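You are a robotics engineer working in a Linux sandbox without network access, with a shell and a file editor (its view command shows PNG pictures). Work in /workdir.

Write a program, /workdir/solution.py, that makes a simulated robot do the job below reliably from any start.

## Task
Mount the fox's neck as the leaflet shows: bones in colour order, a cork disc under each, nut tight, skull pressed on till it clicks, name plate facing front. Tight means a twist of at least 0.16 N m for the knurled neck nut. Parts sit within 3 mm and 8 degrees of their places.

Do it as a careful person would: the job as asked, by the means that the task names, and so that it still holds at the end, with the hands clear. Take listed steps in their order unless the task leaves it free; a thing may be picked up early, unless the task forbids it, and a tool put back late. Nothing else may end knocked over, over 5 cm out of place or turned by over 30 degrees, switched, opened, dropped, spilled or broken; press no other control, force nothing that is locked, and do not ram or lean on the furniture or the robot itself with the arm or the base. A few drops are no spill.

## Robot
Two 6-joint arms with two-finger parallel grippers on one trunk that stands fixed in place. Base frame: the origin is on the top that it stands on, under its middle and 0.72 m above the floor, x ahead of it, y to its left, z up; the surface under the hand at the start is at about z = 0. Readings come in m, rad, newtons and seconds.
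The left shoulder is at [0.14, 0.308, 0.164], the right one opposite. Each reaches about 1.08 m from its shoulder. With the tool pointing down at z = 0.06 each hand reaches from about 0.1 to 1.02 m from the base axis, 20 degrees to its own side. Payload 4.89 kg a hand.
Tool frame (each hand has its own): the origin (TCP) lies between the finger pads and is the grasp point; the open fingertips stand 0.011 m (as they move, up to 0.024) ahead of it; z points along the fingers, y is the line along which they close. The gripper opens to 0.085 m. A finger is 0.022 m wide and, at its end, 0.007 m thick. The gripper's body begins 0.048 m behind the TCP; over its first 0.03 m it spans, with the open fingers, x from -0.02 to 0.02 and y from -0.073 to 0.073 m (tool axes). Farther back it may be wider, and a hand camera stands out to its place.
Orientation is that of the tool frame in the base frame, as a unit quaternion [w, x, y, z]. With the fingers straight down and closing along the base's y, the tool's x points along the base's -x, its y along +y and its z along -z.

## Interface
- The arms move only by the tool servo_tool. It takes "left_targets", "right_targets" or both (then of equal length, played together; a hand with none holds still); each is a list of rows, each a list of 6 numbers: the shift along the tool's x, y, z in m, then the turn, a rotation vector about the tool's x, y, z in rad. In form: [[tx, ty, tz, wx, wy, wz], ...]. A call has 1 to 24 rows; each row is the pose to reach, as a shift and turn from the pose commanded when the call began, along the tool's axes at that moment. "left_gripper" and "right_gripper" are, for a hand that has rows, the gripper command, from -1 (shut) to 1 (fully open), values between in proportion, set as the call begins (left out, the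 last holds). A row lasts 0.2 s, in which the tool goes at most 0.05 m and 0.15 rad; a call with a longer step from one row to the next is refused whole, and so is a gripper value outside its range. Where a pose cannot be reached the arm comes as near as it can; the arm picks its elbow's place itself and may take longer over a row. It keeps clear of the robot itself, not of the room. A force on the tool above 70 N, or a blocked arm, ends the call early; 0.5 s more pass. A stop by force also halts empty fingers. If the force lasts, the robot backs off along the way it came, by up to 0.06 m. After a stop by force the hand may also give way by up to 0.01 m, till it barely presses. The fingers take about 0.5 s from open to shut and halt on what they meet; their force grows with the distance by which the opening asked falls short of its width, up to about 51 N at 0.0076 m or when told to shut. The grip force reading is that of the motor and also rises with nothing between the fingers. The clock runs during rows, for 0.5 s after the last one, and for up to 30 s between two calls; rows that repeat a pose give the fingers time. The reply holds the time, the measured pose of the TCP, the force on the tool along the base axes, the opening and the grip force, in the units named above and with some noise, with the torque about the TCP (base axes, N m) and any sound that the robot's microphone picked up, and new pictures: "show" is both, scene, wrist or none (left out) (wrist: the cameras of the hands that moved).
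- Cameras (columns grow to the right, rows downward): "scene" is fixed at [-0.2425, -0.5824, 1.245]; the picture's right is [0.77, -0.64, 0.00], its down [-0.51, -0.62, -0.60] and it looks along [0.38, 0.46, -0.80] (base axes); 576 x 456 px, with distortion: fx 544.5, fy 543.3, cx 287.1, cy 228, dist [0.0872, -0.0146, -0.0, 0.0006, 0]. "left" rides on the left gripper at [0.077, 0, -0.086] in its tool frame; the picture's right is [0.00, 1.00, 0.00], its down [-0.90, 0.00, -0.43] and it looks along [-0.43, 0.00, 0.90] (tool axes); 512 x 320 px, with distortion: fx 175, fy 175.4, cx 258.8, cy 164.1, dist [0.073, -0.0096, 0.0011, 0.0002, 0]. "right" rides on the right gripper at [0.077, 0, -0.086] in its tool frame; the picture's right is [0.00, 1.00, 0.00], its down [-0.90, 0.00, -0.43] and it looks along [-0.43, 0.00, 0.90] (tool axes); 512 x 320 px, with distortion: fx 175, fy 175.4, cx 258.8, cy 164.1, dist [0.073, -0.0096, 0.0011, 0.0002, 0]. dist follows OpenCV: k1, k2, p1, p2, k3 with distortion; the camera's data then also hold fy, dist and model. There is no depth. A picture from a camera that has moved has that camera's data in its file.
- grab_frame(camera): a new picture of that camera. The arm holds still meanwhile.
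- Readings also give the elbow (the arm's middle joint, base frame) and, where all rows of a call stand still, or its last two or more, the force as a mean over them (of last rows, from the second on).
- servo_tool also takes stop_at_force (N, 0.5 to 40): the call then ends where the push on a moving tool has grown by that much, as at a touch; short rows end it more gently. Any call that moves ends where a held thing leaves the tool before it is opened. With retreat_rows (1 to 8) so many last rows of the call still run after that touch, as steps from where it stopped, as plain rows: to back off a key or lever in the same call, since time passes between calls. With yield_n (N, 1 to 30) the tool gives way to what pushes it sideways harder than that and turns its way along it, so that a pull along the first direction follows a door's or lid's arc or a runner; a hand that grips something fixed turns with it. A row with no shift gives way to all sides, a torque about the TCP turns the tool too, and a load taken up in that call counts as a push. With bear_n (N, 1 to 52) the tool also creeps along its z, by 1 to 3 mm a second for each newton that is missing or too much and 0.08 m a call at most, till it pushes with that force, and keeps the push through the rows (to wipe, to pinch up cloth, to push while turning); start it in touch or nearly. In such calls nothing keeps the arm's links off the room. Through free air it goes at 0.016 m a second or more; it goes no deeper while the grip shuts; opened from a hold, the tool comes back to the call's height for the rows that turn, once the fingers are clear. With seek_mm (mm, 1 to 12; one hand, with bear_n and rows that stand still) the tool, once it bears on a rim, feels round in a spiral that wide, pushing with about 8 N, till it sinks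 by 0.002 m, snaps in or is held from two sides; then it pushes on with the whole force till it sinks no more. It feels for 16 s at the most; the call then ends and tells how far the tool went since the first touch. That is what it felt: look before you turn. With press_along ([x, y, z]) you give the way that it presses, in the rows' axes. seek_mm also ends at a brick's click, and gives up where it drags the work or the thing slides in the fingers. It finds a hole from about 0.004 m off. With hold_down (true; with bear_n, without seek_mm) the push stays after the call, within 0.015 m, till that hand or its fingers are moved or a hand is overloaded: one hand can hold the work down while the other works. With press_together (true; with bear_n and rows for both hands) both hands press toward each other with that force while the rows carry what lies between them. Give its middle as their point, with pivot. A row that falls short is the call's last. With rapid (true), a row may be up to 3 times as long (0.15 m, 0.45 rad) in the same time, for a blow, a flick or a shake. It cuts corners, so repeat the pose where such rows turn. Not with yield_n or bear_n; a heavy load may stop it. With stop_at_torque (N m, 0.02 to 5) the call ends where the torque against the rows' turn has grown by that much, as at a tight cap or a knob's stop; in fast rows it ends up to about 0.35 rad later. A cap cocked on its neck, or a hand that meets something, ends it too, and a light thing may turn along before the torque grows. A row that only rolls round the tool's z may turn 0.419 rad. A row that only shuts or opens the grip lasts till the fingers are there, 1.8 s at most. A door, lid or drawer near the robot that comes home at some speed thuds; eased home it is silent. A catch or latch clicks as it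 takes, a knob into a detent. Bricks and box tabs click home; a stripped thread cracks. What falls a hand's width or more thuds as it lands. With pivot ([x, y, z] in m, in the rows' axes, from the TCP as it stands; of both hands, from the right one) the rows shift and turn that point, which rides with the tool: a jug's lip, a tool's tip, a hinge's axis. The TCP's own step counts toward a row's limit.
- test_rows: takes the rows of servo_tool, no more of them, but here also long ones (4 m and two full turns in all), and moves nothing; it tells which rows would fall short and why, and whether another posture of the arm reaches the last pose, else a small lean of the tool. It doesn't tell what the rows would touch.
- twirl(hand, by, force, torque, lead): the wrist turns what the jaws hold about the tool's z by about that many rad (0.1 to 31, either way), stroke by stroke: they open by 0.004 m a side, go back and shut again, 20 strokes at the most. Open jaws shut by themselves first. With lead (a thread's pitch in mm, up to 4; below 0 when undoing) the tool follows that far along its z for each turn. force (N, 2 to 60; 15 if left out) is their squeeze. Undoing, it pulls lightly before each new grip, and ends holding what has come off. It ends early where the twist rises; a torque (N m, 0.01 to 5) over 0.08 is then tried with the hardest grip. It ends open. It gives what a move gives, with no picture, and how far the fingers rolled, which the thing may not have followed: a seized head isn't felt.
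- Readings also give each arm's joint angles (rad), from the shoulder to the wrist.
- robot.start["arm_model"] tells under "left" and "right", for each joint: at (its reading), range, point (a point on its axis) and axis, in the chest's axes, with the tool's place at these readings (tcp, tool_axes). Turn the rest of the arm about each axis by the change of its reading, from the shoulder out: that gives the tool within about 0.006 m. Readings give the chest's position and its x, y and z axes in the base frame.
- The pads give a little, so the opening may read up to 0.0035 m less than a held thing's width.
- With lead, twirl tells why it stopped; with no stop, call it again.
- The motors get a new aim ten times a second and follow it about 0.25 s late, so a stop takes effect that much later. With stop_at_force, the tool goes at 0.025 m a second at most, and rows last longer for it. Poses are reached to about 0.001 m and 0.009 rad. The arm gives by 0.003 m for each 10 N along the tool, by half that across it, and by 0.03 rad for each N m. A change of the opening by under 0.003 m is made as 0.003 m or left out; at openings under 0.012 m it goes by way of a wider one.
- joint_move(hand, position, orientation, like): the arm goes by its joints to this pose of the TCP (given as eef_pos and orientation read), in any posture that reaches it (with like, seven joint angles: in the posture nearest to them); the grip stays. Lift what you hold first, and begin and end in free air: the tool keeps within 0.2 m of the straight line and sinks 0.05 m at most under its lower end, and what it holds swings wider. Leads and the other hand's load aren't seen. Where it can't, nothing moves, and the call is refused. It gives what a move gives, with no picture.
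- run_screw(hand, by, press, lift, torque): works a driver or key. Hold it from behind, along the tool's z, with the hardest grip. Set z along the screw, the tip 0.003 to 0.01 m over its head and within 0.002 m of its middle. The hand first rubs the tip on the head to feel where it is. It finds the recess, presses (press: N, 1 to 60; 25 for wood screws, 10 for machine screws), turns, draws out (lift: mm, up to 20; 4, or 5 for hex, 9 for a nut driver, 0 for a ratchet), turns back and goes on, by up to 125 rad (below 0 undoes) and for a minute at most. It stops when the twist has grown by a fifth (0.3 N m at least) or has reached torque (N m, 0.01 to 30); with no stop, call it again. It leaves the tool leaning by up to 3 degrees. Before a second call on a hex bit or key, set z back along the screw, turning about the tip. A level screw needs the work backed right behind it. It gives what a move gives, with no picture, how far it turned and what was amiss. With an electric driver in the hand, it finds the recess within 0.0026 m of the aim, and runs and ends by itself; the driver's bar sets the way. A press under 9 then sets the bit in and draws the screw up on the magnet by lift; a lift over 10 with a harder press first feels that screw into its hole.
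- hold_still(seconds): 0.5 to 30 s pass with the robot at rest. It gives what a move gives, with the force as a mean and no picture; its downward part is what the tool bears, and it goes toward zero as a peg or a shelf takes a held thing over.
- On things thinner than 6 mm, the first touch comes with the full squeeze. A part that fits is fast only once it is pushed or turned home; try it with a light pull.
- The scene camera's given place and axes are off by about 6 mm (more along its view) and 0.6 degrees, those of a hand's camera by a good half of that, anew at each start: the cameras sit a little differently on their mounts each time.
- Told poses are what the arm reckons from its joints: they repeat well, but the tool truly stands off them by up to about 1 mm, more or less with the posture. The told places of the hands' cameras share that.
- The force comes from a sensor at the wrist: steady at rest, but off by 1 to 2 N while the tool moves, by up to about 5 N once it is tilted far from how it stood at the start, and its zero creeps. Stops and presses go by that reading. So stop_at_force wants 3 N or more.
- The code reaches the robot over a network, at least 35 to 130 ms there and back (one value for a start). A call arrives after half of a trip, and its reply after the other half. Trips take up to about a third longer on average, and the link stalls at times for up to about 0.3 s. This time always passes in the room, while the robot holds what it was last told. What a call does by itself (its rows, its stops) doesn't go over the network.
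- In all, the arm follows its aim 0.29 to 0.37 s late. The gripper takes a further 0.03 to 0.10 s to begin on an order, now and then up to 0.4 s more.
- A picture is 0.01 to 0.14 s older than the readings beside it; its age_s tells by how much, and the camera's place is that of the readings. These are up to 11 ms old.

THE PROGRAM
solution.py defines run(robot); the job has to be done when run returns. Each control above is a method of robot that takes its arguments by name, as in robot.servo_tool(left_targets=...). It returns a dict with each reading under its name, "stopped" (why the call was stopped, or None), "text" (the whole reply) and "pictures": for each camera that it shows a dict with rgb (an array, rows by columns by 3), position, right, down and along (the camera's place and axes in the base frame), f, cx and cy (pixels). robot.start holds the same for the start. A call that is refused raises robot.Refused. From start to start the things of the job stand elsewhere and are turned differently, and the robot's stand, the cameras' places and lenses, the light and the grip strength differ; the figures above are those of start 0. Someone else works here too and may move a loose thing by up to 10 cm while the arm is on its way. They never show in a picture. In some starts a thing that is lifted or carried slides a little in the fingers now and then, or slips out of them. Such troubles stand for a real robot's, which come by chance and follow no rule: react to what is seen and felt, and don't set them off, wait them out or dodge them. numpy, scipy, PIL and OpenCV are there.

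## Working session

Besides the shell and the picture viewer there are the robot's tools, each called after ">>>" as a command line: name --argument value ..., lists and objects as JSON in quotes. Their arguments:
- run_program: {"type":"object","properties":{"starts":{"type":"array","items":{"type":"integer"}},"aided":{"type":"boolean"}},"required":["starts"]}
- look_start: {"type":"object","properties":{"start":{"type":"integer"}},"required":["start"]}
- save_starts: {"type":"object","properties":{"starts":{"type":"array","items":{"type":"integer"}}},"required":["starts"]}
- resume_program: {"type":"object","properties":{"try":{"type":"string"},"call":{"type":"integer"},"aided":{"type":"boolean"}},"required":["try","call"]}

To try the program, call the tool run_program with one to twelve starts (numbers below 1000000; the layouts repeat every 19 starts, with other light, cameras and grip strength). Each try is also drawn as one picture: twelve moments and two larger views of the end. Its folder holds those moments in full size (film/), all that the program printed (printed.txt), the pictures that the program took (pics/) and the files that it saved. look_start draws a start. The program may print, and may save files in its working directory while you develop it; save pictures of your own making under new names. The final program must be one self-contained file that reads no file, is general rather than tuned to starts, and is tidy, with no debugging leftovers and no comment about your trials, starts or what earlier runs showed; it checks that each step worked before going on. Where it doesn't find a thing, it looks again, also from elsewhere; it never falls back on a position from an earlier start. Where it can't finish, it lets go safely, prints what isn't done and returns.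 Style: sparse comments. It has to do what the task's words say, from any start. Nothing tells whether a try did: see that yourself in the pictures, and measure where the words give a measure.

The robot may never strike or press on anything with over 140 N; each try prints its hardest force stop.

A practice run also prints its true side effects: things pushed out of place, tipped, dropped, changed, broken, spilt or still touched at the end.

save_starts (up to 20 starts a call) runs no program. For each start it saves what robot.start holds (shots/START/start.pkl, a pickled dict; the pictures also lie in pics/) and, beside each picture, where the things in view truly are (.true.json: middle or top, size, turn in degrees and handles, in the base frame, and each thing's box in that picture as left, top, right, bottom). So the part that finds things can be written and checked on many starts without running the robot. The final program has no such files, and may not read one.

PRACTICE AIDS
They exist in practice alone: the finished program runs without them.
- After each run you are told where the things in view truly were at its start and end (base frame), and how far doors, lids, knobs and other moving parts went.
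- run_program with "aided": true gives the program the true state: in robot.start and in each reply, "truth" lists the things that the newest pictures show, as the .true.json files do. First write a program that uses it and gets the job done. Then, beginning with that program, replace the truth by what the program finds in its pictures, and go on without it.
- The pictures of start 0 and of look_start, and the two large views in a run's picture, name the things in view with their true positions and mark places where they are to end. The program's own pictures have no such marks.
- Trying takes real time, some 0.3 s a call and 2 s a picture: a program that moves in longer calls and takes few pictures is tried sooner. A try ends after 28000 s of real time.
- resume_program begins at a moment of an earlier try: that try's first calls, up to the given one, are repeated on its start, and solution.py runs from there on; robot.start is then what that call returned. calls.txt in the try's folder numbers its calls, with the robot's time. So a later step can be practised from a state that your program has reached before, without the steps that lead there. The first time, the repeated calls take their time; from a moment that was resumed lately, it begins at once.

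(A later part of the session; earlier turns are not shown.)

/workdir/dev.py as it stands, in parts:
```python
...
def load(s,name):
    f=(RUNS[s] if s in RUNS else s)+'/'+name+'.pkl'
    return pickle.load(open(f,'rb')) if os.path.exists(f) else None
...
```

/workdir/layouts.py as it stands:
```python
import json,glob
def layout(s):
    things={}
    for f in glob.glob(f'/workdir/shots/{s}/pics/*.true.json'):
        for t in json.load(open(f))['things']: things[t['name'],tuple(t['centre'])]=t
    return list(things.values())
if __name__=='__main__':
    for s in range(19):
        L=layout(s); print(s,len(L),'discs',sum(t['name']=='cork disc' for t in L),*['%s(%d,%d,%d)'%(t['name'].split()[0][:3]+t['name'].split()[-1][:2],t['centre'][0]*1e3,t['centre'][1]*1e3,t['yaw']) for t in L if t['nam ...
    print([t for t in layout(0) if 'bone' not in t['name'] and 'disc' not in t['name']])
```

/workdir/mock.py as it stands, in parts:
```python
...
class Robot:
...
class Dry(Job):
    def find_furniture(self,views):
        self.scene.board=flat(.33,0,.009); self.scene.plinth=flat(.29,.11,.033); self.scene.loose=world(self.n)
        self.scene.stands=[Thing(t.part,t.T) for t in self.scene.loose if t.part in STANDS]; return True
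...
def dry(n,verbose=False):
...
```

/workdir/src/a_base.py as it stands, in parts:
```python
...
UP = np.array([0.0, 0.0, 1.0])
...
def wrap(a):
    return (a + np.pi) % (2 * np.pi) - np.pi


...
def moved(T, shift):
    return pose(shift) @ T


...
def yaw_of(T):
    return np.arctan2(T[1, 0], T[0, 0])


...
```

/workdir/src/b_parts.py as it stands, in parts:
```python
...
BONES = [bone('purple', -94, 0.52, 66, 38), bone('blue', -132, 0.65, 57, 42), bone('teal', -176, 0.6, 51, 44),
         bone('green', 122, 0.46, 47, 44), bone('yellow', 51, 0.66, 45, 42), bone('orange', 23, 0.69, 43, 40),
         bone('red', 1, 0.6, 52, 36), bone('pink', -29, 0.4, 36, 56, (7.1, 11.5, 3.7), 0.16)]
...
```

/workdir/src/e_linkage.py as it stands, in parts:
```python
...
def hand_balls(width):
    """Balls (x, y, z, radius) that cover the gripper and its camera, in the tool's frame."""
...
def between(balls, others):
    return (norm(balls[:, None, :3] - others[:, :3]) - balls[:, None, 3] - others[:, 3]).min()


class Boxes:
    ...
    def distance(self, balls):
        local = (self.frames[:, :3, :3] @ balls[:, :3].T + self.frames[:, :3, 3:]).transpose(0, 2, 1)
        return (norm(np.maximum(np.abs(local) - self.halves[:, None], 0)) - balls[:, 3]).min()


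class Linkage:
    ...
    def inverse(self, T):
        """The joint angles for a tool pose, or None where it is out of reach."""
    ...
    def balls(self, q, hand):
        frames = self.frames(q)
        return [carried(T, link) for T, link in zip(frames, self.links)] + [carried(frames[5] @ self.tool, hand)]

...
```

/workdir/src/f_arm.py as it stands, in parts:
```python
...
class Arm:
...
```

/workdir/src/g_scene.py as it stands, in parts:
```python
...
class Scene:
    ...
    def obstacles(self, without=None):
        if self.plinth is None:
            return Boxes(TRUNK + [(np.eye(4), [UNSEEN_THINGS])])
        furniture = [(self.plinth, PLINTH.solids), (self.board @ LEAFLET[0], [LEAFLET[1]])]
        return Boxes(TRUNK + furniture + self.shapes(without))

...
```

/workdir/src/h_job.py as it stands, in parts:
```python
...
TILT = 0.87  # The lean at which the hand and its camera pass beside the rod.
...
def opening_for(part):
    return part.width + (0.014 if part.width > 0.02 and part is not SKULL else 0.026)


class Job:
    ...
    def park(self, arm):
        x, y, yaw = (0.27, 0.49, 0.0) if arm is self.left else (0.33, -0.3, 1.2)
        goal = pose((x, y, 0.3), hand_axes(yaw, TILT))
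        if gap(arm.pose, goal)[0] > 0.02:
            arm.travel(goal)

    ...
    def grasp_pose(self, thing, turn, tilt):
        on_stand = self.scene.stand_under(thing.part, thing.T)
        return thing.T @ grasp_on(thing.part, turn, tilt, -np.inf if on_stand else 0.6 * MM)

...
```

View /workdir/runs/015_start1/film.png

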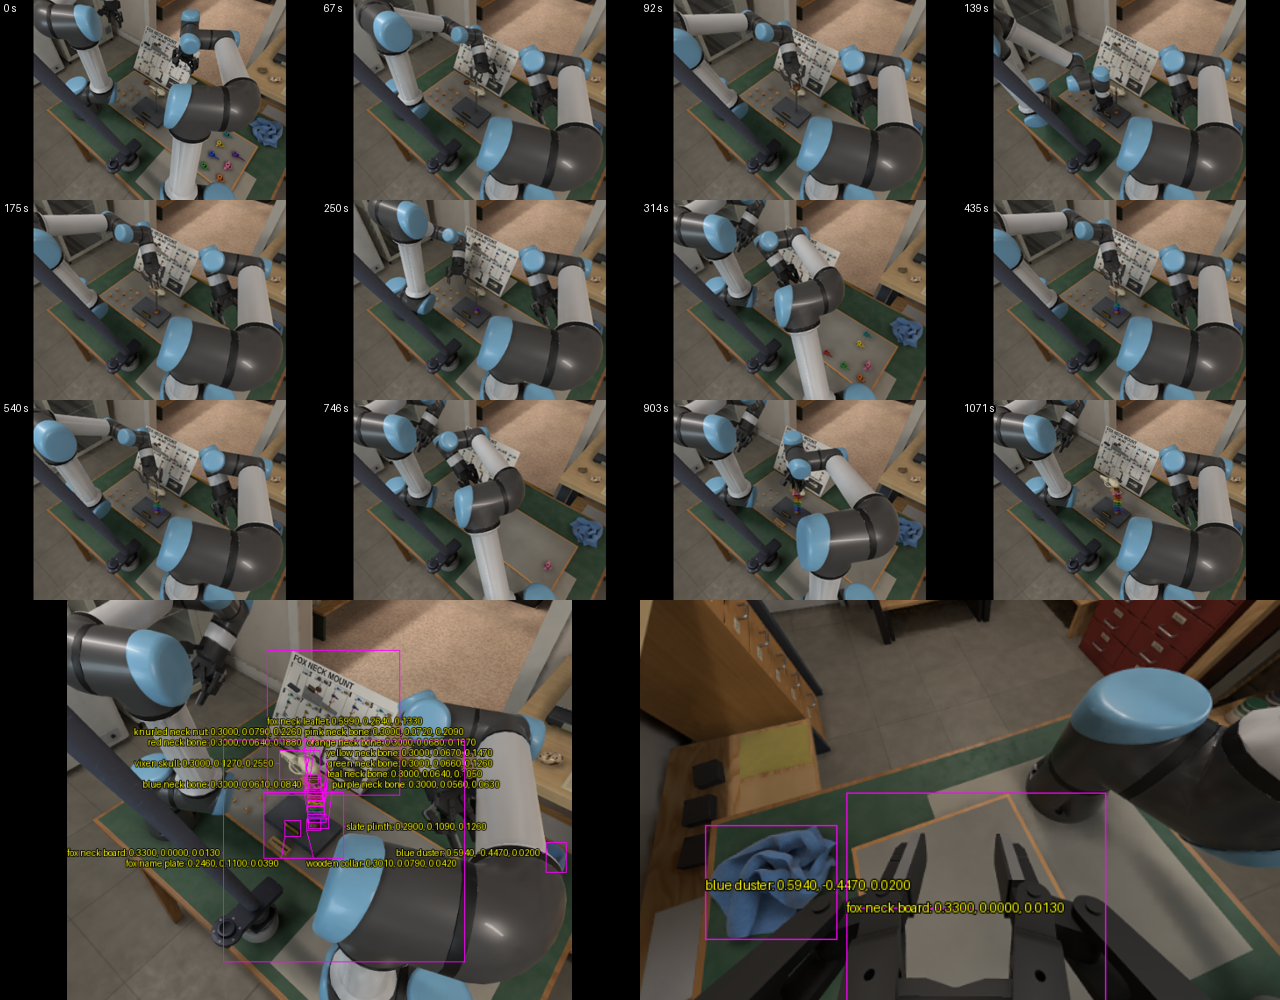

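```bash
cd /workdir && cat > lg.sh <<'E'
#!/bin/bash
# lg.sh run from to
sed -e 's/ (\(left\|right\) hand): the force on the tool changed by as much as was asked; the commanded pose now lies on the row.s line, as far along as the tool got//' -e 's/hardest press of base, trunk or arm so far: [0-9]* N//' -e 's/stops so far: [0-9]*//' runs/$1/log.txt | awk -v a="STEP $2 " -v b="STEP $3 " 'index($0,a)==1{f=1} index($0,b)==1{f=0} f' | cut -c1-${4:-260}
E
chmod +x lg.sh; grep -v "^ *[0-9.]* [lr] \|settle\|view" runs/015_start2/log.txt | tail -n +16 | cut -c1-200; grep -c "stopped in row" runs/015_start[12]/log.txt; grep -h "leant\|heard" runs/015_start[12]/log.txt | cut -c1-250
```

```text
calibrated left [-1.8  0.1 -1.3 -2.5  3.   3. ] [299.9  79.1  33.2] 0.75
STEP 0 collar
take collar [432.7 395.1   9. ] [0. 0. 0.] turn -2.02 tilt 0.87
in hand collar [ 0.1  0.  -0.9] [ 0. -0. -0.] 0.87
seated collar [ 0.2 -0.7 -0.4]
STEP 1 name plate
slot [246.1 110.   24.2] -0.027437992132082135 0.91
second look 0.52
take name plate [192.7 110.7  14. ] [ 0.   0.  90.1] turn 0.00 tilt 0.00
in hand name plate [-1.8 -0.  -0.4] [-0.1 -0.9 -0.1] 0.82
seated plate [0.7 1.9 0. ]
STEP 2 cork disc
take cork disc [339.6 334.6  18. ] [0. 0. 0.] turn -2.54 tilt 0.87
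in hand cork disc [ 0.2 -0.2 -0.5] [-0.  0. -0.] 0.43
seated cork disc [0.1 0.1 5.3]
STEP 3 purple bone
take purple bone [ 362.8 -358.9    9. ] [   0.    0. -102.] turn 0.00 tilt 0.87
in hand purple bone [-0.5 -0.2 -0.5] [-0.   0.5 -0.2] 0.73
seated purple bone [ 0.1 -0.2 -0.1]
STEP 4 cork disc
take cork disc [339.9 274.9  18. ] [0. 0. 0.] turn -2.54 tilt 0.87
in hand cork disc [-0.1 -0.1 -0.2] [-0.  0.  0.] 0.35
seated cork disc [0.2 0.2 4.1]
STEP 5 blue bone
take blue bone [ 290.8 -290.6    9. ] [  0.    0.  -90.5] turn 0.00 tilt 0.87
in hand blue bone [-0.  -0.3 -0.6] [-0.  -0.1  0.1] 0.74
seated blue bone [ 0.  -0.3 -0.4]
STEP 6 cork disc
take cork disc [280.2 394.8  18. ] [0. 0. 0.] turn -2.54 tilt 0.87
in hand cork disc [ 0.2 -0.  -0.1] [-0. -0. -0.] 0.33
seated cork disc [0.  0.1 3.8]
STEP 7 teal bone
take teal bone [ 442.7 -290.7    9. ] [  0.    0.  -90.5] turn 0.00 tilt 0.87
in hand teal bone [-0.2 -0.1 -0.7] [ 0.1 -0.5  0.2] 0.68
seated teal bone [-0.5  0.   0.1]
STEP 8 cork disc
take cork disc [279.8 334.9  18. ] [0. 0. 0.] turn -2.54 tilt 0.87
in hand cork disc [ 0.9 -0.3 -0.5] [-0.  0.  0.] 0.22
TROUBLE the cork disc has shifted in the fingers
put down cork disc [376. -42.   9.]
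STEP 8 cork disc
take cork disc [279.9 274.9  18. ] [0. 0. 0.] turn -2.54 tilt 0.87
in hand cork disc [-0.4  0.1 -0.2] [ 0. -0. -0.] 0.14
TROUBLE the cork disc has shifted in the fingers
put down cork disc [336. -82.   9.]
STEP 8 cork disc
take cork disc [220.3 394.7  18. ] [0. 0. 0.] turn -2.54 tilt 0.87
in hand cork disc [-0.4  0.1 -0.2] [ 0. -0. -0.] 0.08
TROUBLE the cork disc has shifted in the fingers
put down cork disc [436. -62.   9.]
STEP 8 cork disc
take cork disc [220.2 334.4  18. ] [0. 0. 0.] turn -2.54 tilt 0.87
in hand cork disc [0.6 0.1 0. ] [ 0. -0.  0.] 0.41
seated cork disc [ 0.1 -0.3  4.4]
STEP 9 green bone
take green bone [ 215.2 -290.5    9. ] [  0.    0.  -90.2] turn 0.00 tilt 0.87
in hand green bone [ 0.4 -0.  -0.4] [ 0.1 -0.3 -0.1] 0.78
seated green bone [-0.3 -1.  -0. ]
STEP 10 cork disc
take cork disc [220.5 274.8  18. ] [0. 0. 0.] turn -2.54 tilt 0.87
in hand cork disc [ 1.5 -0.2 -0.3] [-0.   0.1  0. ] 0.54
seated cork disc [-0.1 -0.4  4.5]
STEP 11 yellow bone
take yellow bone [ 367.1 -290.2    9. ] [  0.    0.  -89.9] turn 0.00 tilt 0.87
in hand yellow bone [0.4 0.  0.2] [ 0.  -0.  -0.5] 0.80
seated yellow bone [-0.   0.3 -0.2]
STEP 12 cork disc
take cork disc [436.6 -62.1   9. ] [   0.     0.  -122.7] turn 0.12 tilt 0.87
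in hand cork disc [-0.4  0.3 -0.1] [ 0. -0. -0.] 0.61
seated cork disc [0.1 0.7 4.3]
STEP 13 orange bone
take orange bone [ 215.1 -378.5    9. ] [  0.    0.  -90.1] turn 0.00 tilt 0.87
in hand orange bone [0.3 0.2 0.3] [ 0.1 -0.7  0.1] 0.77
seated orange bone [-0.  -0.1 -0.2]
STEP 14 cork disc
take cork disc [376.3 -43.3   9. ] [   0.     0.  -122.6] turn -0.40 tilt 0.87
in hand cork disc [-0.5  0.4  0.5] [ 0.  0. -0.] 0.42
seated cork disc [0.4 0.7 4.3]
STEP 15 red bone
take red bone [ 214.7 -190.4    9. ] [  0.    0.  -89.8] turn 0.00 tilt 0.87
in hand red bone [0.4 0.1 0.2] [ 0.1 -0.8 -0.4] 0.75
seated red bone [ 0.1 -0.2 -0.9]
STEP 16 cork disc
take cork disc [336.  -81.7   9. ] [   0.     0.  -122.9] turn -0.40 tilt 0.87
TROUBLE the part slipped out of the fingers
STEP 16 cork disc
found cork disc [335.6 -83.3   9. ] 0 0.86
take cork disc [336.4 -82.5   9. ] [0. 0. 0.] turn -2.54 tilt 0.87
TROUBLE the part slipped out of the fingers
STEP 16 cork disc
found cork disc [338.7 -41.8   9. ] 0 0.92
take cork disc [338.5 -41.5   9. ] [0. 0. 0.] turn -3.07 tilt 0.87
in hand cork disc [ 0.1  0.4 -0. ] [ 0. -0.  0.] 0.51
seated cork disc [0.3 0.3 4.4]
STEP 17 pink bone
take pink bone [ 290.9 -378.5    9. ] [  0.    0.  -90.2] turn 0.00 tilt 0.87
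in hand pink bone [ 0.4 -0.2  0.8] [-0.  -0.4  0.3] 0.80
seated pink bone [-0.2 -0.1 -0.6]
STEP 18 nut
take nut [426.7   2.7   9. ] [0. 0. 0.] turn -3.14 tilt 0.00
in hand nut [-0.2 -0.  -2.4] [ 0. -3. -0.] 0.75
twirl [300.4  79.7 227.1] ['right_elbow: [0.0879, -0.3739, 0.5861]', 'chest position: [-0.0, -0.0001, 0.164]', 'chest axes: [[1.0, 0.0, 0.0], [0.0, 1.0, 0.0], [0.0, 0.0, 1.0]]', 'fingers rolled: 12.56
twirl [301.   79.4 224.2] ['right_elbow: [0.0883, -0.3731, 0.5858]', 'chest position: [-0.0, -0.0001, 0.164]', 'chest axes: [[1.0, 0.0, 0.0], [0.0, 1.0, 0.0], [0.0, 0.0, 1.0]]', 'fingers rolled: 12.56
twirl [301.4  79.2 221.4] ['right_elbow: [0.09, -0.3711, 0.585]', 'chest position: [-0.0, -0.0001, 0.164]', 'chest axes: [[1.0, 0.0, 0.0], [0.0, 1.0, 0.0], [0.0, 0.0, 1.0]]', 'fingers rolled: 12.566',
twirl [300.9  79.5 221. ] ['chest position: [-0.0, -0.0001, 0.164]', 'chest axes: [[1.0, 0.0, 0.0], [0.0, 1.0, 0.0], [0.0, 0.0, 1.0]]', 'fingers rolled: 1.763', 'strokes: 4', 'stopped: the twist at th
STEP 19 skull
second look 0.84
take skull [430.1 140.1  11.4] [-0.5 -1.  90.1] turn 0.00 tilt 0.00
in hand skull [ 0.   0.2 -0.1] [-0.1 -0.6  0.4] 0.50
runs/015_start1/log.txt:9
runs/015_start2/log.txt:25
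1061.5 l 2 P [299.8  80.5 231.2] e [ 0.2  0.4 10.1] F [-2.4  6.7 25.1] w 42.0 heard: snap
 932.7 l 12 P [330.8   2.8 245.7] e [ 32.7 -77.7 -26.5] F [ 1.2 -1.2  1.6] w 18.2 heard: thud stopped in row 8 (left hand): the held thing left the tool; the commanded pose is now the measured one
1251.9 l 2 P [300.8  80.2 230.8] e [ 0.5  0.9 12.8] F [-2.2  6.1 31.7] w 41.9 heard: snap
```

```bash
cd /workdir && ./lg.sh 015_start2 16 17 230; ./lg.sh 015_start2 18 20 330; grep "stopped in row" runs/015_start[12]/log.txt | cut -c1-130
```

```text
STEP 16 cork disc
 893.6 r 17 T [ 330.6 -300.   300.5] e [0.6 0.  0.5] F [ 0.5 -0.5 -0.8] w 49.9
 899.3 l 21 T [345.4 -76.3  93.4] e [-0.1 -0.4 -0.2] F [ 1.3 -1.2  1.3] w 85.1
   view v050
take cork disc [336.  -81.7   9. ] [   0.     0.  -122.9] turn -0.40 tilt 0.87
 900.9 l 3 T [345.4 -75.6  68.5] e [ 0.1 -0.3 -0.1] F [ 2.2 -1.3  1.7] w 38.1
 903.0 l 7 T [345.3 -75.7  41. ] e [-0.1 -0.3 -0.5] F [ 1.5 -1.2  1.8] w 38.1 4
 904.8 l 5 T [345.7 -75.7  33.8] e [ 0.3 -0.3  0.2] F [ 1.3 -1.7  2.4] w 38.1 4
 906.4 l 3 T [345.7 -75.7  33.8] e [ 0.3 -0.3  0.2] F [ 1.5 -1.8  2.3] w 22.7
 908.0 l 8 P [336.  -81.8  50.2] e [  0.    0.  -18.6] F [ 1.3 -1.6  1.2] w 17.6 stopped in row 6 (left hand): the held thing left the tool; the commanded pose is now the measured one
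TROUBLE the part slipped out of the fingers
STEP 16 cork disc
 912.0 l 14 T [437.  250.  285.3] e [-0.2  0.  -0.1] F [ 0.6 -1.3  0. ] w 85.1
   view v051
 914.6 l 8 T [436.5  80.4 334.9] e [-0.7  0.4 -0.5] F [ 0.6 -0.9  0.4] w 85.1
   view v052
found cork disc [335.6 -83.3   9. ] 0 0.86
 920.9 l 12 T [344.9 -76.   93.3] e [-0.1  0.9 -0.3] F [ 1.9 -1.3  1.6] w 85.1
   view v053
take cork disc [336.4 -82.5   9. ] [0. 0. 0.] turn -2.54 tilt 0.87
 922.4 l 3 T [345.6 -76.2  68.9] e [-0.1 -0.1  0.3] F [ 1.1 -0.4  2. ] w 38.4
 924.6 l 7 T [345.5 -75.8  41.4] e [-0.2  0.3 -0.3] F [ 0.9 -0.9  1.7] w 38.4 4
 926.5 l 6 T [345.9 -76.1  33.6] e [0.2 0.  0. ] F [ 1.  -1.3  1.8] w 38.4 4
 928.1 l 3 T [345.9 -76.1  33.6] e [0.2 0.  0. ] F [ 1.2 -1.2  1.4] w 22.4
 930.5 l 8 P [336.1 -82.4  68.7] e [-0.1  0.2 -0.3] F [ 1.9 -1.3  1.5] w 22.4
 932.7 l 12 P [330.8   2.8 245.7] e [ 32.7 -77.7 -26.5] F [ 1.2 -1.2  1.6] w 18.2 heard: thud stopped in row 8 (left hand): the held thing left the tool; the commanded pose is now the measured one
TROUBLE the part slipped out of the fingers
STEP 16 cork disc
 935.9 l 12 T [437.7 250.3 286.2] e [0.5 0.3 0.8] F [ 0.5 -2.2  0.9] w 85.1
   view v054
 938.5 l 8 T [437.3  79.9 335.6] e [ 0.1 -0.1  0.2] F [ 0.8 -1.2  0.2] w 85.1
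   view v055
found cork disc [338.7 -41.8   9. ] 0 0.92
 944.9 l 11 T [349.6 -41.1  93.7] e [-0.4 -0.1  0.1] F [ 1.7 -0.9  0.6] w 85.1
   view v056
take cork disc [338.5 -41.5   9. ] [0. 0. 0.] turn -3.07 tilt 0.87
 946.5 l 3 T [349.4 -40.4  68.8] e [-0.4  0.3  0.2] F [ 2.  -1.2  1.2] w 38.1
 948.6 l 7 T [349.6 -40.5  42.1] e [-0.   0.1  0.4] F [ 1.2 -2.4  1.2] w 38.1 4
 950.6 l 6 T [349.5 -40.7  33.3] e [-0.1 -0.1 -0.3] F [ 1.9 -2.1  2. ] w 38.1 4
 952.2 l 3 T [349.6 -40.7  33.4] e [-0.  -0.1 -0.2] F [ 1.5 -1.8  1.7] w 23.7
 954.5 l 8 P [338.5 -41.1  69.1] e [-0.   0.3 -0.1] F [ 2.  -1.4  0.5] w 23.7
 958.3 l 15 P [299.7  79.  271.7] e [-0.2 -0.1 -0.5] F [ 1.3 -1.7  1.9] w 23.7
   view v057
in hand cork disc [ 0.1  0.4 -0. ] [ 0. -0.  0.] 0.51
 960.3 l 5 P [299.6  79.1 246.2] e [-0.2  0.   0. ] F [ 1.  -1.7  1.7] w 23.7
settle [ 0.3  0.  -0.   2.3 -1.2  2.8]
 963.5 l 12 P [299.6  78.7 234.5] e [-0.1 -0.4  0.3] F [ 1.4 -1.6  1.9] w 23.7 3.5
 967.0 l 14 P [300.3  79.1 208.6] e [0.5 0.  0.2] F [ 1.1 -0.6  1.6] w 23.7 4.5
 968.4 l 5 P [300.2  79.3 206.8] e [0.4 0.2 4.4] F [ 2.2 -0.3  1.5] w 23.7 4.5 stopped in row 4
 969.6 l 2 P [300.2  79.3 206.9] e [ 0.2 -0.1  0.1] F [ 1.9 -0.3  1.5] w 23.7
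 971.1 l 4 P [300.2  79.4 202.6] e [0.2 0.  0. ] F [ 0.9 -1.5  2. ] w 23.7 6.0
seated cork disc [0.3 0.3 4.4]
 972.7 l 3 T [306.   89.1 227. ] e [0.1 0.  0. ] F [ 1.1 -1.4  2. ] w 38.4
 974.3 l 4 T [330.7 127.7 266.1] e [-0.1  0.   0.6] F [ 0.6 -1.3  1.3] w 38.4
STEP 18 nut
1014.6 r 20 T [426.2   3.7  94.8] e [-0.1 -0.  -0.6] F [0.2 0.1 0.2] w 84.8
   view v060
take nut [426.7   2.7   9. ] [0. 0. 0.] turn -3.14 tilt 0.00
1016.2 r 3 T [426.6   2.8  70.4] e [-0.1  0.1 -0. ] F [-0.1  0.   0.3] w 40.6
1018.4 r 7 T [426.6   2.6  43.4] e [-0.1 -0.1 -0. ] F [0.2 0.5 0.4] w 40.6 4
1020.1 r 5 T [426.4   2.8  35.2] e [-0.3  0.1 -0.2] F [ 0.2 -0.1  0.6] w 40.6 4
1021.7 r 3 T [426.4   2.8  35.3] e [-0.3  0.1 -0.1] F [ 0.4 -0.1  0.8] w 25.6
1024.0 r 8 P [426.8   2.7  69. ] e [-0.2 -0.  -0.1] F [ 0.  -0.1 -0.8] w 25.6
1027.4 r 13 P [298.9  79.3 271.7] e [-1.2 -0.3 -0.4] F [ 0.   0.6 -0.6] w 25.6
   view v061
in hand nut [-0.2 -0.  -2.4] [ 0. -3. -0.] 0.75
1029.2 r 4 P [299.5  79.3 245.9] e [-0.7 -0.3 -0.1] F [-0.2  0.9  0.3] w 25.6
settle [0.6 0.3 0.1 0.4 2.4 0.2]
1030.4 r 2 P [300.5  79.7 245.9] e [-0.3  0.  -0.2] F [-0.1  0.3 -0.2] w 25.6
settle [-0.4 -0.1  0.1  0.4  2.4  0.2]
1031.5 r 2 P [300.5  79.8 246.8] e [-0.1  0.4  0.2] F [-0.3  0.2 -0.7] w 25.6
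settle [-0.4 -0.2 -0.8  0.4  2.4  0.2]
1032.9 r 2 P [299.5  79.3 245.6] e [-0.9  0.2 -0.1] F [ 0.2 -0.1 -0.2] w 25.6
1036.1 r 18 P [300.3  79.4 229.6] e [-0.1  0.3  8.9] F [ 0.9  0.2 -0.2] w 25.6 4 stopped in row 13
twirl [300.4  79.7 227.1] ['right_elbow: [0.0879, -0.3739, 0.5861]', 'chest position: [-0.0, -0.0001, 0.164]', 'chest axes: [[1.0, 0.0, 0.0], [0.0, 1.0, 0.0], [0.0, 0.0, 1.0]]', 'fingers rolled: 12.566', 'strokes: 6']
twirl [301.   79.4 224.2] ['right_elbow: [0.0883, -0.3731, 0.5858]', 'chest position: [-0.0, -0.0001, 0.164]', 'chest axes: [[1.0, 0.0, 0.0], [0.0, 1.0, 0.0], [0.0, 0.0, 1.0]]', 'fingers rolled: 12.566', 'strokes: 6']
twirl [301.4  79.2 221.4] ['right_elbow: [0.09, -0.3711, 0.585]', 'chest position: [-0.0, -0.0001, 0.164]', 'chest axes: [[1.0, 0.0, 0.0], [0.0, 1.0, 0.0], [0.0, 0.0, 1.0]]', 'fingers rolled: 12.566', 'strokes: 6']
twirl [300.9  79.5 221. ] ['chest position: [-0.0, -0.0001, 0.164]', 'chest axes: [[1.0, 0.0, 0.0], [0.0, 1.0, 0.0], [0.0, 0.0, 1.0]]', 'fingers rolled: 1.763', 'strokes: 4', 'stopped: the twist at the wrist rose to the torque asked for']
1216.1 r 3 T [299.3  80.  249.7] e [0. 0. 0.] F [ 0.  -0.1  0. ] w 40.6
1217.9 r 5 T [295.6  80.9 309.4] e [-0.4 -0.5 -0.2] F [-0.3  1.  -0.2] w 40.6
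STEP 19 skull
1221.5 r 14 T [ 329.2 -299.8  300.8] e [-0.8  0.2  0.8] F [ 0.  -1.  -0.5] w 40.6
1226.5 l 19 T [429.6 140.9 111.6] e [-0.   0.4 -0.4] F [-0.2 -0.9  0.7] w 85.1
   view v062
1228.5 l 5 T [480.  141.9 121.6] e [ 0.4  0.9 -0.3] F [-0.1 -1.8  0.4] w 85.1
   view v063
second look 0.84
take skull [430.1 140.1  11.4] [-0.5 -1.  90.1] turn 0.00 tilt 0.00
1230.3 l 4 T [429.6 141.5  86.1] e [ 0.1  0.7 -0.3] F [-0.1 -1.   1.1] w 68.5
1232.5 l 7 T [429.8 141.4  59.2] e [ 0.3  0.3 -0.1] F [ 0.3 -1.5  0. ] w 68.5 4
1234.2 l 5 T [429.8 141.5  51.5] e [0.3 0.4 0.1] F [ 0.  -0.9  0.7] w 68.5 4
1235.8 l 3 T [429.7 141.5  51.8] e [0.2 0.4 0.4] F [ 0.2 -1.6  1.4] w 41.9
1238.2 l 8 P [429.9 140.5  70.9] e [-0.1  0.6 -0.1] F [ 0.  -1.  -0.7] w 41.9
1241.0 l 10 P [299.7  79.4 276.6] e [-0.3  0.2 -0.6] F [-0.2 -1.6 -0.7] w 41.9
   view v064
in hand skull [ 0.   0.2 -0.1] [-0.1 -0.6  0.4] 0.50
1242.8 l 4 P [299.8  78.9 248.3] e [ 0.  -0.2  0.1] F [-0.2 -1.3 -0.2] w 41.9
settle [ 0.1  0.2 -0.1  1.3 -2.   3.8]
1246.1 l 15 P [300.3  78.8 233.1] e [ 0.4 -0.2  4.9] F [-0.2 -1.4  1.3] w 41.9 4 stopped in row 13
1247.3 l 2 P [300.6  78.7 232.9] e [ 0.6 -0.3  2.8] F [-0.6 -0.7  7.8] w 41.9
1248.4 l 2 P [300.7  79.  232.7] e [0.6 0.1 5.6] F [-0.3 -2.  12.3] w 41.9
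1249.6 l 2 P [300.8  78.9 232.6] e [ 0.6 -0.2  8.5] F [-1.2  2.  20.1] w 41.9
1250.8 l 2 P [300.9  79.4 232.1] e [ 0.8  0.3 11. ] F [-1.7  4.8 27.2] w 41.9
1251.9 l 2 P [300.8  80.2 230.8] e [ 0.5  0.9 12.8] F [-2.2  6.1 31.7] w 41.9 heard: snap
1254.3 l 3 T [300.5  81.5 271.5] e [ 0.4  0.7 12.9] F [-0.5 -1.6  0.3] w 68.5
1256.3 l 6 T [299.9  81.5 318.7] e [-0.1 -0.1  0.1] F [-0.4 -1.1 -0.6] w 68.5
1261.4 l 21 T [270.2 490.  300. ] e [0.2 0.  0. ] F [ 1.2 -1.6  1.3] w 68.5
runs/015_start1/log.txt: 138.7 l 12 P [245.8 110.4  30.8] e [0.  0.2 9.5] F [ 0.5 -0.4  0.6] w 4.8 4 stopped in row 7 (left hand):
runs/015_start1/log.txt: 144.3 l 3 P [245.8 111.5  24.2] e [ 0.   1.8 -6.8] F [ 0.2 -0.8  0.8] w 4.8 8 2.0 the left tool went sinc
runs/015_start1/log.txt: 145.6 l 4 P [245.9 111.5  24.2] e [0.  0.  3.2] F [ 0.7 -0.6  0.6] w 4.8 4 stopped in row 4 (left hand): 
runs/015_start1/log.txt: 614.9 l 17 P [300.3  79.2 213.5] e [ 0.4 -0.2  9.9] F [ 4.3  1.8 -0.2] w 22.4 4.5 stopped in row 14 (left
runs/015_start1/log.txt: 616.5 l 17 P [300.   80.1 209.4] e [ 0.   0.7 25.9] F [ 6.7  3.6 -1.8] w 22.0 6.0 stopped in row 5 (left 
runs/015_start1/log.txt: 701.1 l 17 P [300.4  79.2 214. ] e [ 0.2  0.5 10.3] F [ 2.6  1.6 -1.1] w 23.2 4.5 stopped in row 13 (left
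runs/015_start1/log.txt: 702.8 l 15 P [300.3  79.5 209.3] e [ 0.1  0.8 21.8] F [ 2.7  2.2 -1.1] w 22.0 6.0 stopped in row 6 (left 
runs/015_start1/log.txt: 851.0 r 18 P [300.5  79.7 223.1] e [0.7 0.5 1.9] F [-0.6 -0.1  1.2] w 25.2 4 stopped in row 18 (right han
runs/015_start1/log.txt:1056.9 l 15 P [299.9  79.4 233.1] e [ 0.7 -0.4  3.7] F [1.3 0.4 0.4] w 42.0 4 stopped in row 14 (left hand
runs/015_start2/log.txt: 141.6 l 12 P [246.  110.   31.3] e [-0.1  0.  10.2] F [ 0.1 -0.1  0.9] w 4.8 4 stopped in row 6 (left han
runs/015_start2/log.txt: 148.2 l 3 P [246.6 111.1  24.2] e [ 0.3  1.8 -7.3] F [-0.3 -1.9  1.1] w 4.8 8 2.0 the left tool went sinc
runs/015_start2/log.txt: 149.6 l 4 P [246.6 111.1  24.2] e [0. 0. 3.] F [ 0.  -1.5  1.2] w 4.8 4 stopped in row 3 (left hand): the
runs/015_start2/log.txt: 185.7 l 14 P [300.1  79.6 190.5] e [ 0.   0.4 47. ] F [ 0.8 -0.9  1.3] w 23.0 4.5 stopped in row 5 (left 
runs/015_start2/log.txt: 276.7 l 17 P [300.1  79.2 213.6] e [0.2 0.1 9.5] F [ 0.7 -1.   1.9] w 23.0 4.5 stopped in row 13 (left ha
runs/015_start2/log.txt: 366.3 l 17 P [299.9  78.9 214.1] e [ 0.  -0.3 10. ] F [ 0.4 -1.   1.5] w 23.0 4.5 stopped in row 13 (left
runs/015_start2/log.txt: 458.1 l 11 P [376.  -42.8  11.9] e [-0.  -0.4  8.5] F [ 0.4 -1.1  2.5] w 23.0 3.5 stopped in row 7 (left 
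runs/015_start2/log.txt: 487.8 l 11 P [336.  -82.   12.6] e [0.1 0.1 9.4] F [ 0.9 -1.4  2.5] w 22.7 3.5 stopped in row 6 (left han
runs/015_start2/log.txt: 519.9 l 11 P [436.4 -61.5  12.4] e [0.5 0.3 9.4] F [ 0.9 -0.6  2.6] w 22.4 3.5 stopped in row 7 (left han
runs/015_start2/log.txt: 589.6 r 12 P [300.4  79.7 241.7] e [0.4 0.  7.9] F [-0.6 -1.   0. ] w 44.2 3.5 stopped in row 6 (right ha
runs/015_start2/log.txt: 593.0 r 12 P [301.2  79.3 241.4] e [-0.4 -0.3  7.2] F [-0.5 -0.5 -0.7] w 44.2 3.5 stopped in row 7 (right
runs/015_start2/log.txt: 596.4 r 12 P [301.   79.9 241.9] e [ 0.1 -0.9  7.8] F [-1.  -0.5  0.3] w 44.2 3.5 stopped in row 7 (right
runs/015_start2/log.txt: 603.3 r 12 P [299.9  81.6 242.6] e [0.5 0.2 8.8] F [-0.8 -0.3  0.1] w 44.2 3.5 stopped in row 7 (right ha
runs/015_start2/log.txt: 610.0 r 12 P [298.   79.  242.4] e [0.  0.3 8.1] F [-0.2 -0.8  0.7] w 44.2 3.5 stopped in row 6 (right ha
runs/015_start2/log.txt: 623.4 r 14 P [299.7  78.9 202.5] e [ 0.6  0.6 57.6] F [-0.4 -0.6 -0.7] w 44.2 4.5 stopped in row 3 (right
runs/015_start2/log.txt: 624.6 r 14 P [299.7  79.  200.7] e [ 0.6  0.7 58.2] F [ 0.2 -0.4 -0.8] w 44.2 6.0 stopped in row 3 (right
runs/015_start2/log.txt: 712.1 r 13 P [300.   79.7 202.9] e [-0.1 -0.4 58.1] F [ 0.2 -0.3 -1.1] w 41.9 4.5 stopped in row 2 (right
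runs/015_start2/log.txt: 758.0 l 17 P [299.7  79.8 206.2] e [-0.2  0.8  1.5] F [ 1.1 -0.4  2.2] w 22.1 4.5 stopped in row 17 (left
runs/015_start2/log.txt: 839.5 l 17 P [299.7  79.5 211.6] e [0.9 0.2 7.5] F [ 1.8 -0.7  1.7] w 22.7 4.5 stopped in row 15 (left ha
runs/015_start2/log.txt: 840.9 l 13 P [299.9  79.8 209.5] e [ 1.1  0.5 21.9] F [ 2.  -0.4  1.4] w 22.7 6.0 stopped in row 4 (left 
runs/015_start2/log.txt: 908.0 l 8 P [336.  -81.8  50.2] e [  0.    0.  -18.6] F [ 1.3 -1.6  1.2] w 17.6 stopped in row 6 (left ha
runs/015_start2/log.txt: 932.7 l 12 P [330.8   2.8 245.7] e [ 32.7 -77.7 -26.5] F [ 1.2 -1.2  1.6] w 18.2 heard: thud stopped in r
runs/015_start2/log.txt: 968.4 l 5 P [300.2  79.3 206.8] e [0.4 0.2 4.4] F [ 2.2 -0.3  1.5] w 23.7 4.5 stopped in row 4 (left hand
runs/015_start2/log.txt:1036.1 r 18 P [300.3  79.4 229.6] e [-0.1  0.3  8.9] F [ 0.9  0.2 -0.2] w 25.6 4 stopped in row 13 (right 
runs/015_start2/log.txt:1246.1 l 15 P [300.3  78.8 233.1] e [ 0.4 -0.2  4.9] F [-0.2 -1.4  1.3] w 41.9 4 stopped in row 13 (left h
```

```bash
cd /workdir && for d in runs/012_* runs/015_*; do echo $d $(ls -l --time-style=full-iso -tr $d | sed -n '2p;$p' | awk '{print $7,$9}' | cut -c1-8,19-); done; head -5 runs/015_start1/calls.txt; grep -n twirl runs/015_start1/calls.txt; python3 - <<'E'
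import pickle,glob
d=pickle.load(open('/workdir/runs/015_start1/v048.pkl','rb')); print(d['last']['text'])
E
```

```text
runs/012_start0 00:00:00 film.png 03:52:07 film
runs/012_start14 00:00:00 film.png 03:52:06 film
runs/012_start2 00:00:00 film.png 03:52:36 film
runs/012_start4 00:00:00 film.png 03:51:59 film
runs/012_start6 00:00:00 film.png 03:52:25 film
runs/012_start7 00:00:00 film.png 03:52:21 film
runs/012_start9 00:00:00 film.png 03:52:16 film
runs/015_start1 00:00:00 film.png 07:40:54 film
runs/015_start2 00:00:00 film.png 07:45:25 film
1 1.2 s servo_tool
2 2.5 s servo_tool
3 4.7 s servo_tool
4 4.8 s grab_frame
5 7.2 s servo_tool
386:386 903.3 s twirl
387:387 958.7 s twirl
388:388 1021.9 s twirl
time_s: 831.8
left_eef_pos: [0.2698, 0.49, 0.2991]
left_orientation: [-0.421, 0.0, 0.907, -0.001]
left_contact_force: [3.5, 0.6, -2.9]
left_mean force: [3.38, 0.98, -2.74]
left_wrist_torque: [0.04, 0.62, 0.14]
left_gripper_width: 0.038
left_grip_force: 0.0
left_joint angles: [-0.517, -0.19, 0.0, 1.899, 0.909, 1.957, -0.353]
left_elbow: [-0.006, 0.374, 0.581]
right_eef_pos: [0.4588, -0.0139, 0.0947]
right_orientation: [-0.002, -0.002, 1.0, -0.002]
right_contact_force: [-0.2, 0.6, 0.6]
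right_mean force: [0.0, 0.48, 0.43]
right_wrist_torque: [-0.09, -0.02, 0.01]
right_gripper_width: 0.0852
right_grip_force: 0.0
right_joint angles: [0.559, 0.326, 0.0, 1.869, 2.19, 1.573, 0.555]
right_elbow: [0.1719, -0.3421, 0.5661]
right joints allow a turn about the tool's z of: [2.443, -3.491]
chest position: [0.0002, 0.0, 0.1639]
chest axes: [[1.0, 0.0, 0.0], [0.0, 1.0, 0.0], [0.0, 0.0, 1.0]]
```

```bash
cd /workdir && cat > t3.py <<'E'
from mock import *
def why(arm,goal,balls=None,without=None):
    L=arm.linkage; q=L.inverse(goal)
    if q is None: print('unreachable'); return
    other=next(a for a in arm.cell.arms if a is not arm); ob=np.concatenate(other.linkage.balls(other.joints,other.balls()))
    boxes=arm.cell.scene.obstacles(without); links=L.balls(q,arm.balls() if balls is None else balls)
    b=links[5]; d=[boxes.distance(b[i:i+1]) for i in range(len(b))]; i=np.argmin(d)
    print('  at',goal[:3,3]*1e3,'yaw %.2f'%wrap(yaw_of(goal)+np.pi),'boxes',[int(boxes.distance(l)*1e3) for l in links[1:]],'other %.0f'%(1e3*between(np.concatenate(links[1:]),ob)),'hand-fore %.0f'%(1e3*between(links[5],links[2])),'wrist-upper %.0f'%(1e3*between(np.concatenate(links[4:]),np.concatenate(links[:2]))), 'low',[round((l[:,2]-l[:,3]).min()*1e3) for l in links[2:]],'ball',b[i]*1e3)
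old=Arm.travel
def travel(self,goal,opening=None):
    try: return old(self,goal,opening)
    except Trouble as e:
        print(e); [why(self,moved(self.aim,UP*z)) for z in (0,.05,.1,.15,.2)]; why(self,goal); raise SystemExit
Arm.travel=travel
if __name__=='__main__':
  for n in sys.argv[1:]:
    try:
        if n!='v': dry(int(n),'v' in sys.argv)
    except SystemExit: pass
E
python3 t3.py 6 8 | cut -c1-200
cat > t4.py <<'E'
from t3 import *
R=Robot(8); J=R.job=Dry(R); J.n=8; J.find_furniture(0); dev.trace=lambda *a:0; J.park(J.left); J.park(J.right)
J.scene.loose=[t for t in J.scene.loose if t.part not in BONES[:2]]
th=[t for t in J.scene.loose if t.part is BONES[2]][0]
for turn in (0,np.pi):
  for tilt in (0,.45,TILT):
    print(turn,tilt); why(J.right,J.grasp_pose(th,turn,tilt),hand_balls(opening_for(th.part)),th)
print([(t.part.name,t.T[:2,3]) for t in J.scene.loose if t.part in BONES])
E
python3 t4.py | cut -c1-250
```

```text
the left arm finds no free way
  at [420.78  75.55  93.22] yaw -0.97 boxes [161, 106, 95, 68, 29] other 64 hand-fore 74 wrist-upper 307 low [279, 268, 193, 58] ball [415.01  83.99  78.01  20.  ]
  at [420.78  75.55 143.22] yaw -0.97 boxes [163, 135, 124, 97, 68] other 30 hand-fore 74 wrist-upper 295 low [329, 318, 243, 108] ball [415.01  83.99 128.01  20.  ]
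  at [420.78  75.55 193.22] yaw -0.97 boxes [165, 167, 156, 126, 84] other 8 hand-fore 74 wrist-upper 284 low [379, 368, 293, 158] ball [395.29  66.77 187.2    8.  ]
  at [420.78  75.55 243.22] yaw -0.97 boxes [166, 205, 194, 155, 84] other 5 hand-fore 70 wrist-upper 268 low [429, 418, 343, 208] ball [395.29  66.77 237.2    8.  ]
  at [420.78  75.55 293.22] yaw -0.97 boxes [166, 247, 236, 188, 94] other 14 hand-fore 64 wrist-upper 252 low [464, 468, 393, 258] ball [395.29  66.77 287.2    8.  ]
  at [305.53  88.61 296.22] yaw 1.00 boxes [157, 321, 252, 227, 18] other 172 hand-fore 110 wrist-upper 241 low [453, 442, 396, 261] ball [299.98  79.99 280.96  20.  ]
6 time 48 calls 21 cpu 1 mounted 0
the left arm finds no free way
  at [270. 490. 300.] yaw 0.00 boxes [101, 275, 338, 245, 257] other 381 hand-fore 54 wrist-upper 161 low [483, 472, 400, 278] ball [260.01 467.5  281.73   3.5 ]
  at [270. 490. 350.] yaw 0.00 boxes [101, 273, 372, 278, 303] other 381 hand-fore 48 wrist-upper 173 low [511, 522, 450, 328] ball [415.23 490.   472.52  40.  ]
  at [270. 490. 400.] yaw 0.00 boxes [101, 275, 409, 315, 334] other 381 hand-fore 42 wrist-upper 181 low [511, 572, 500, 378] ball [415.23 490.   522.52  40.  ]
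  at [270. 490. 450.] yaw 0.00 boxes [101, 281, 448, 354, 366] other 380 hand-fore 31 wrist-upper 185 low [513, 622, 550, 428] ball [377.3  504.   493.41  20.  ]
  at [270. 490. 500.] yaw 0.00 boxes [101, 291, 489, 396, 397] other 380 hand-fore 20 wrist-upper 183 low [515, 672, 600, 478] ball [377.3  504.   543.41  20.  ]
  at [ 443.   -278.14   92.87] yaw 1.57 boxes [144, 66, 79, 124, 46] other 83 hand-fore 106 wrist-upper 283 low [142, 131, 162, 71] ball [ 420.51 -288.16   74.62    3.5 ]
8 time 301 calls 126 cpu 2 mounted 7
0 0
  at [ 443.   -287.95   32.31] yaw 1.57 boxes [134, 207, 194, 149, -1] other 425 hand-fore 85 wrist-upper 203 low [229, 218, 218, 13] ball [ 404.99 -287.95   26.79    8.  ]
0 0.45
  at [ 443.   -288.24   34.89] yaw 1.57 boxes [160, 194, 183, 137, 0] other 406 hand-fore 56 wrist-upper 233 low [220, 209, 197, 14] ball [ 404.99 -290.65   29.92    8.  ]
0 0.87
  at [ 443.   -278.14   32.87] yaw 1.57 boxes [179, 159, 148, 100, 2] other 374 hand-fore 14 wrist-upper 270 low [189, 178, 133, 13] ball [ 404.99 -282.38   29.3     8.  ]
3.141592653589793 0
  at [ 443.   -287.95   32.31] yaw -1.57 boxes [134, 207, 194, 149, -1] other 425 hand-fore 85 wrist-upper 204 low [229, 218, 218, 13] ball [ 404.99 -287.95   26.79    8.  ]
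3.141592653589793 0.45
  at [ 443.   -287.66   34.89] yaw -1.57 boxes [111, 213, 188, 137, 1] other 443 hand-fore 100 wrist-upper 185 low [221, 210, 197, 14] ball [ 404.99 -285.26   29.93    8.  ]
3.141592653589793 0.87
  at [ 443.   -297.76   32.87] yaw -1.57 boxes [97, 217, 173, 100, 1] other 477 hand-fore 109 wrist-upper 189 low [194, 183, 133, 13] ball [ 405.   -293.54   29.32    8.  ]
[('teal bone', array([ 0.44, -0.29])), ('green bone', array([ 0.21, -0.29])), ('yellow bone', array([ 0.38, -0.3 ])), ('orange bone', array([ 0.21, -0.38])), ('red bone', array([ 0.21, -0.19])), ('pink bone', array([ 0.29, -0.38]))]
```

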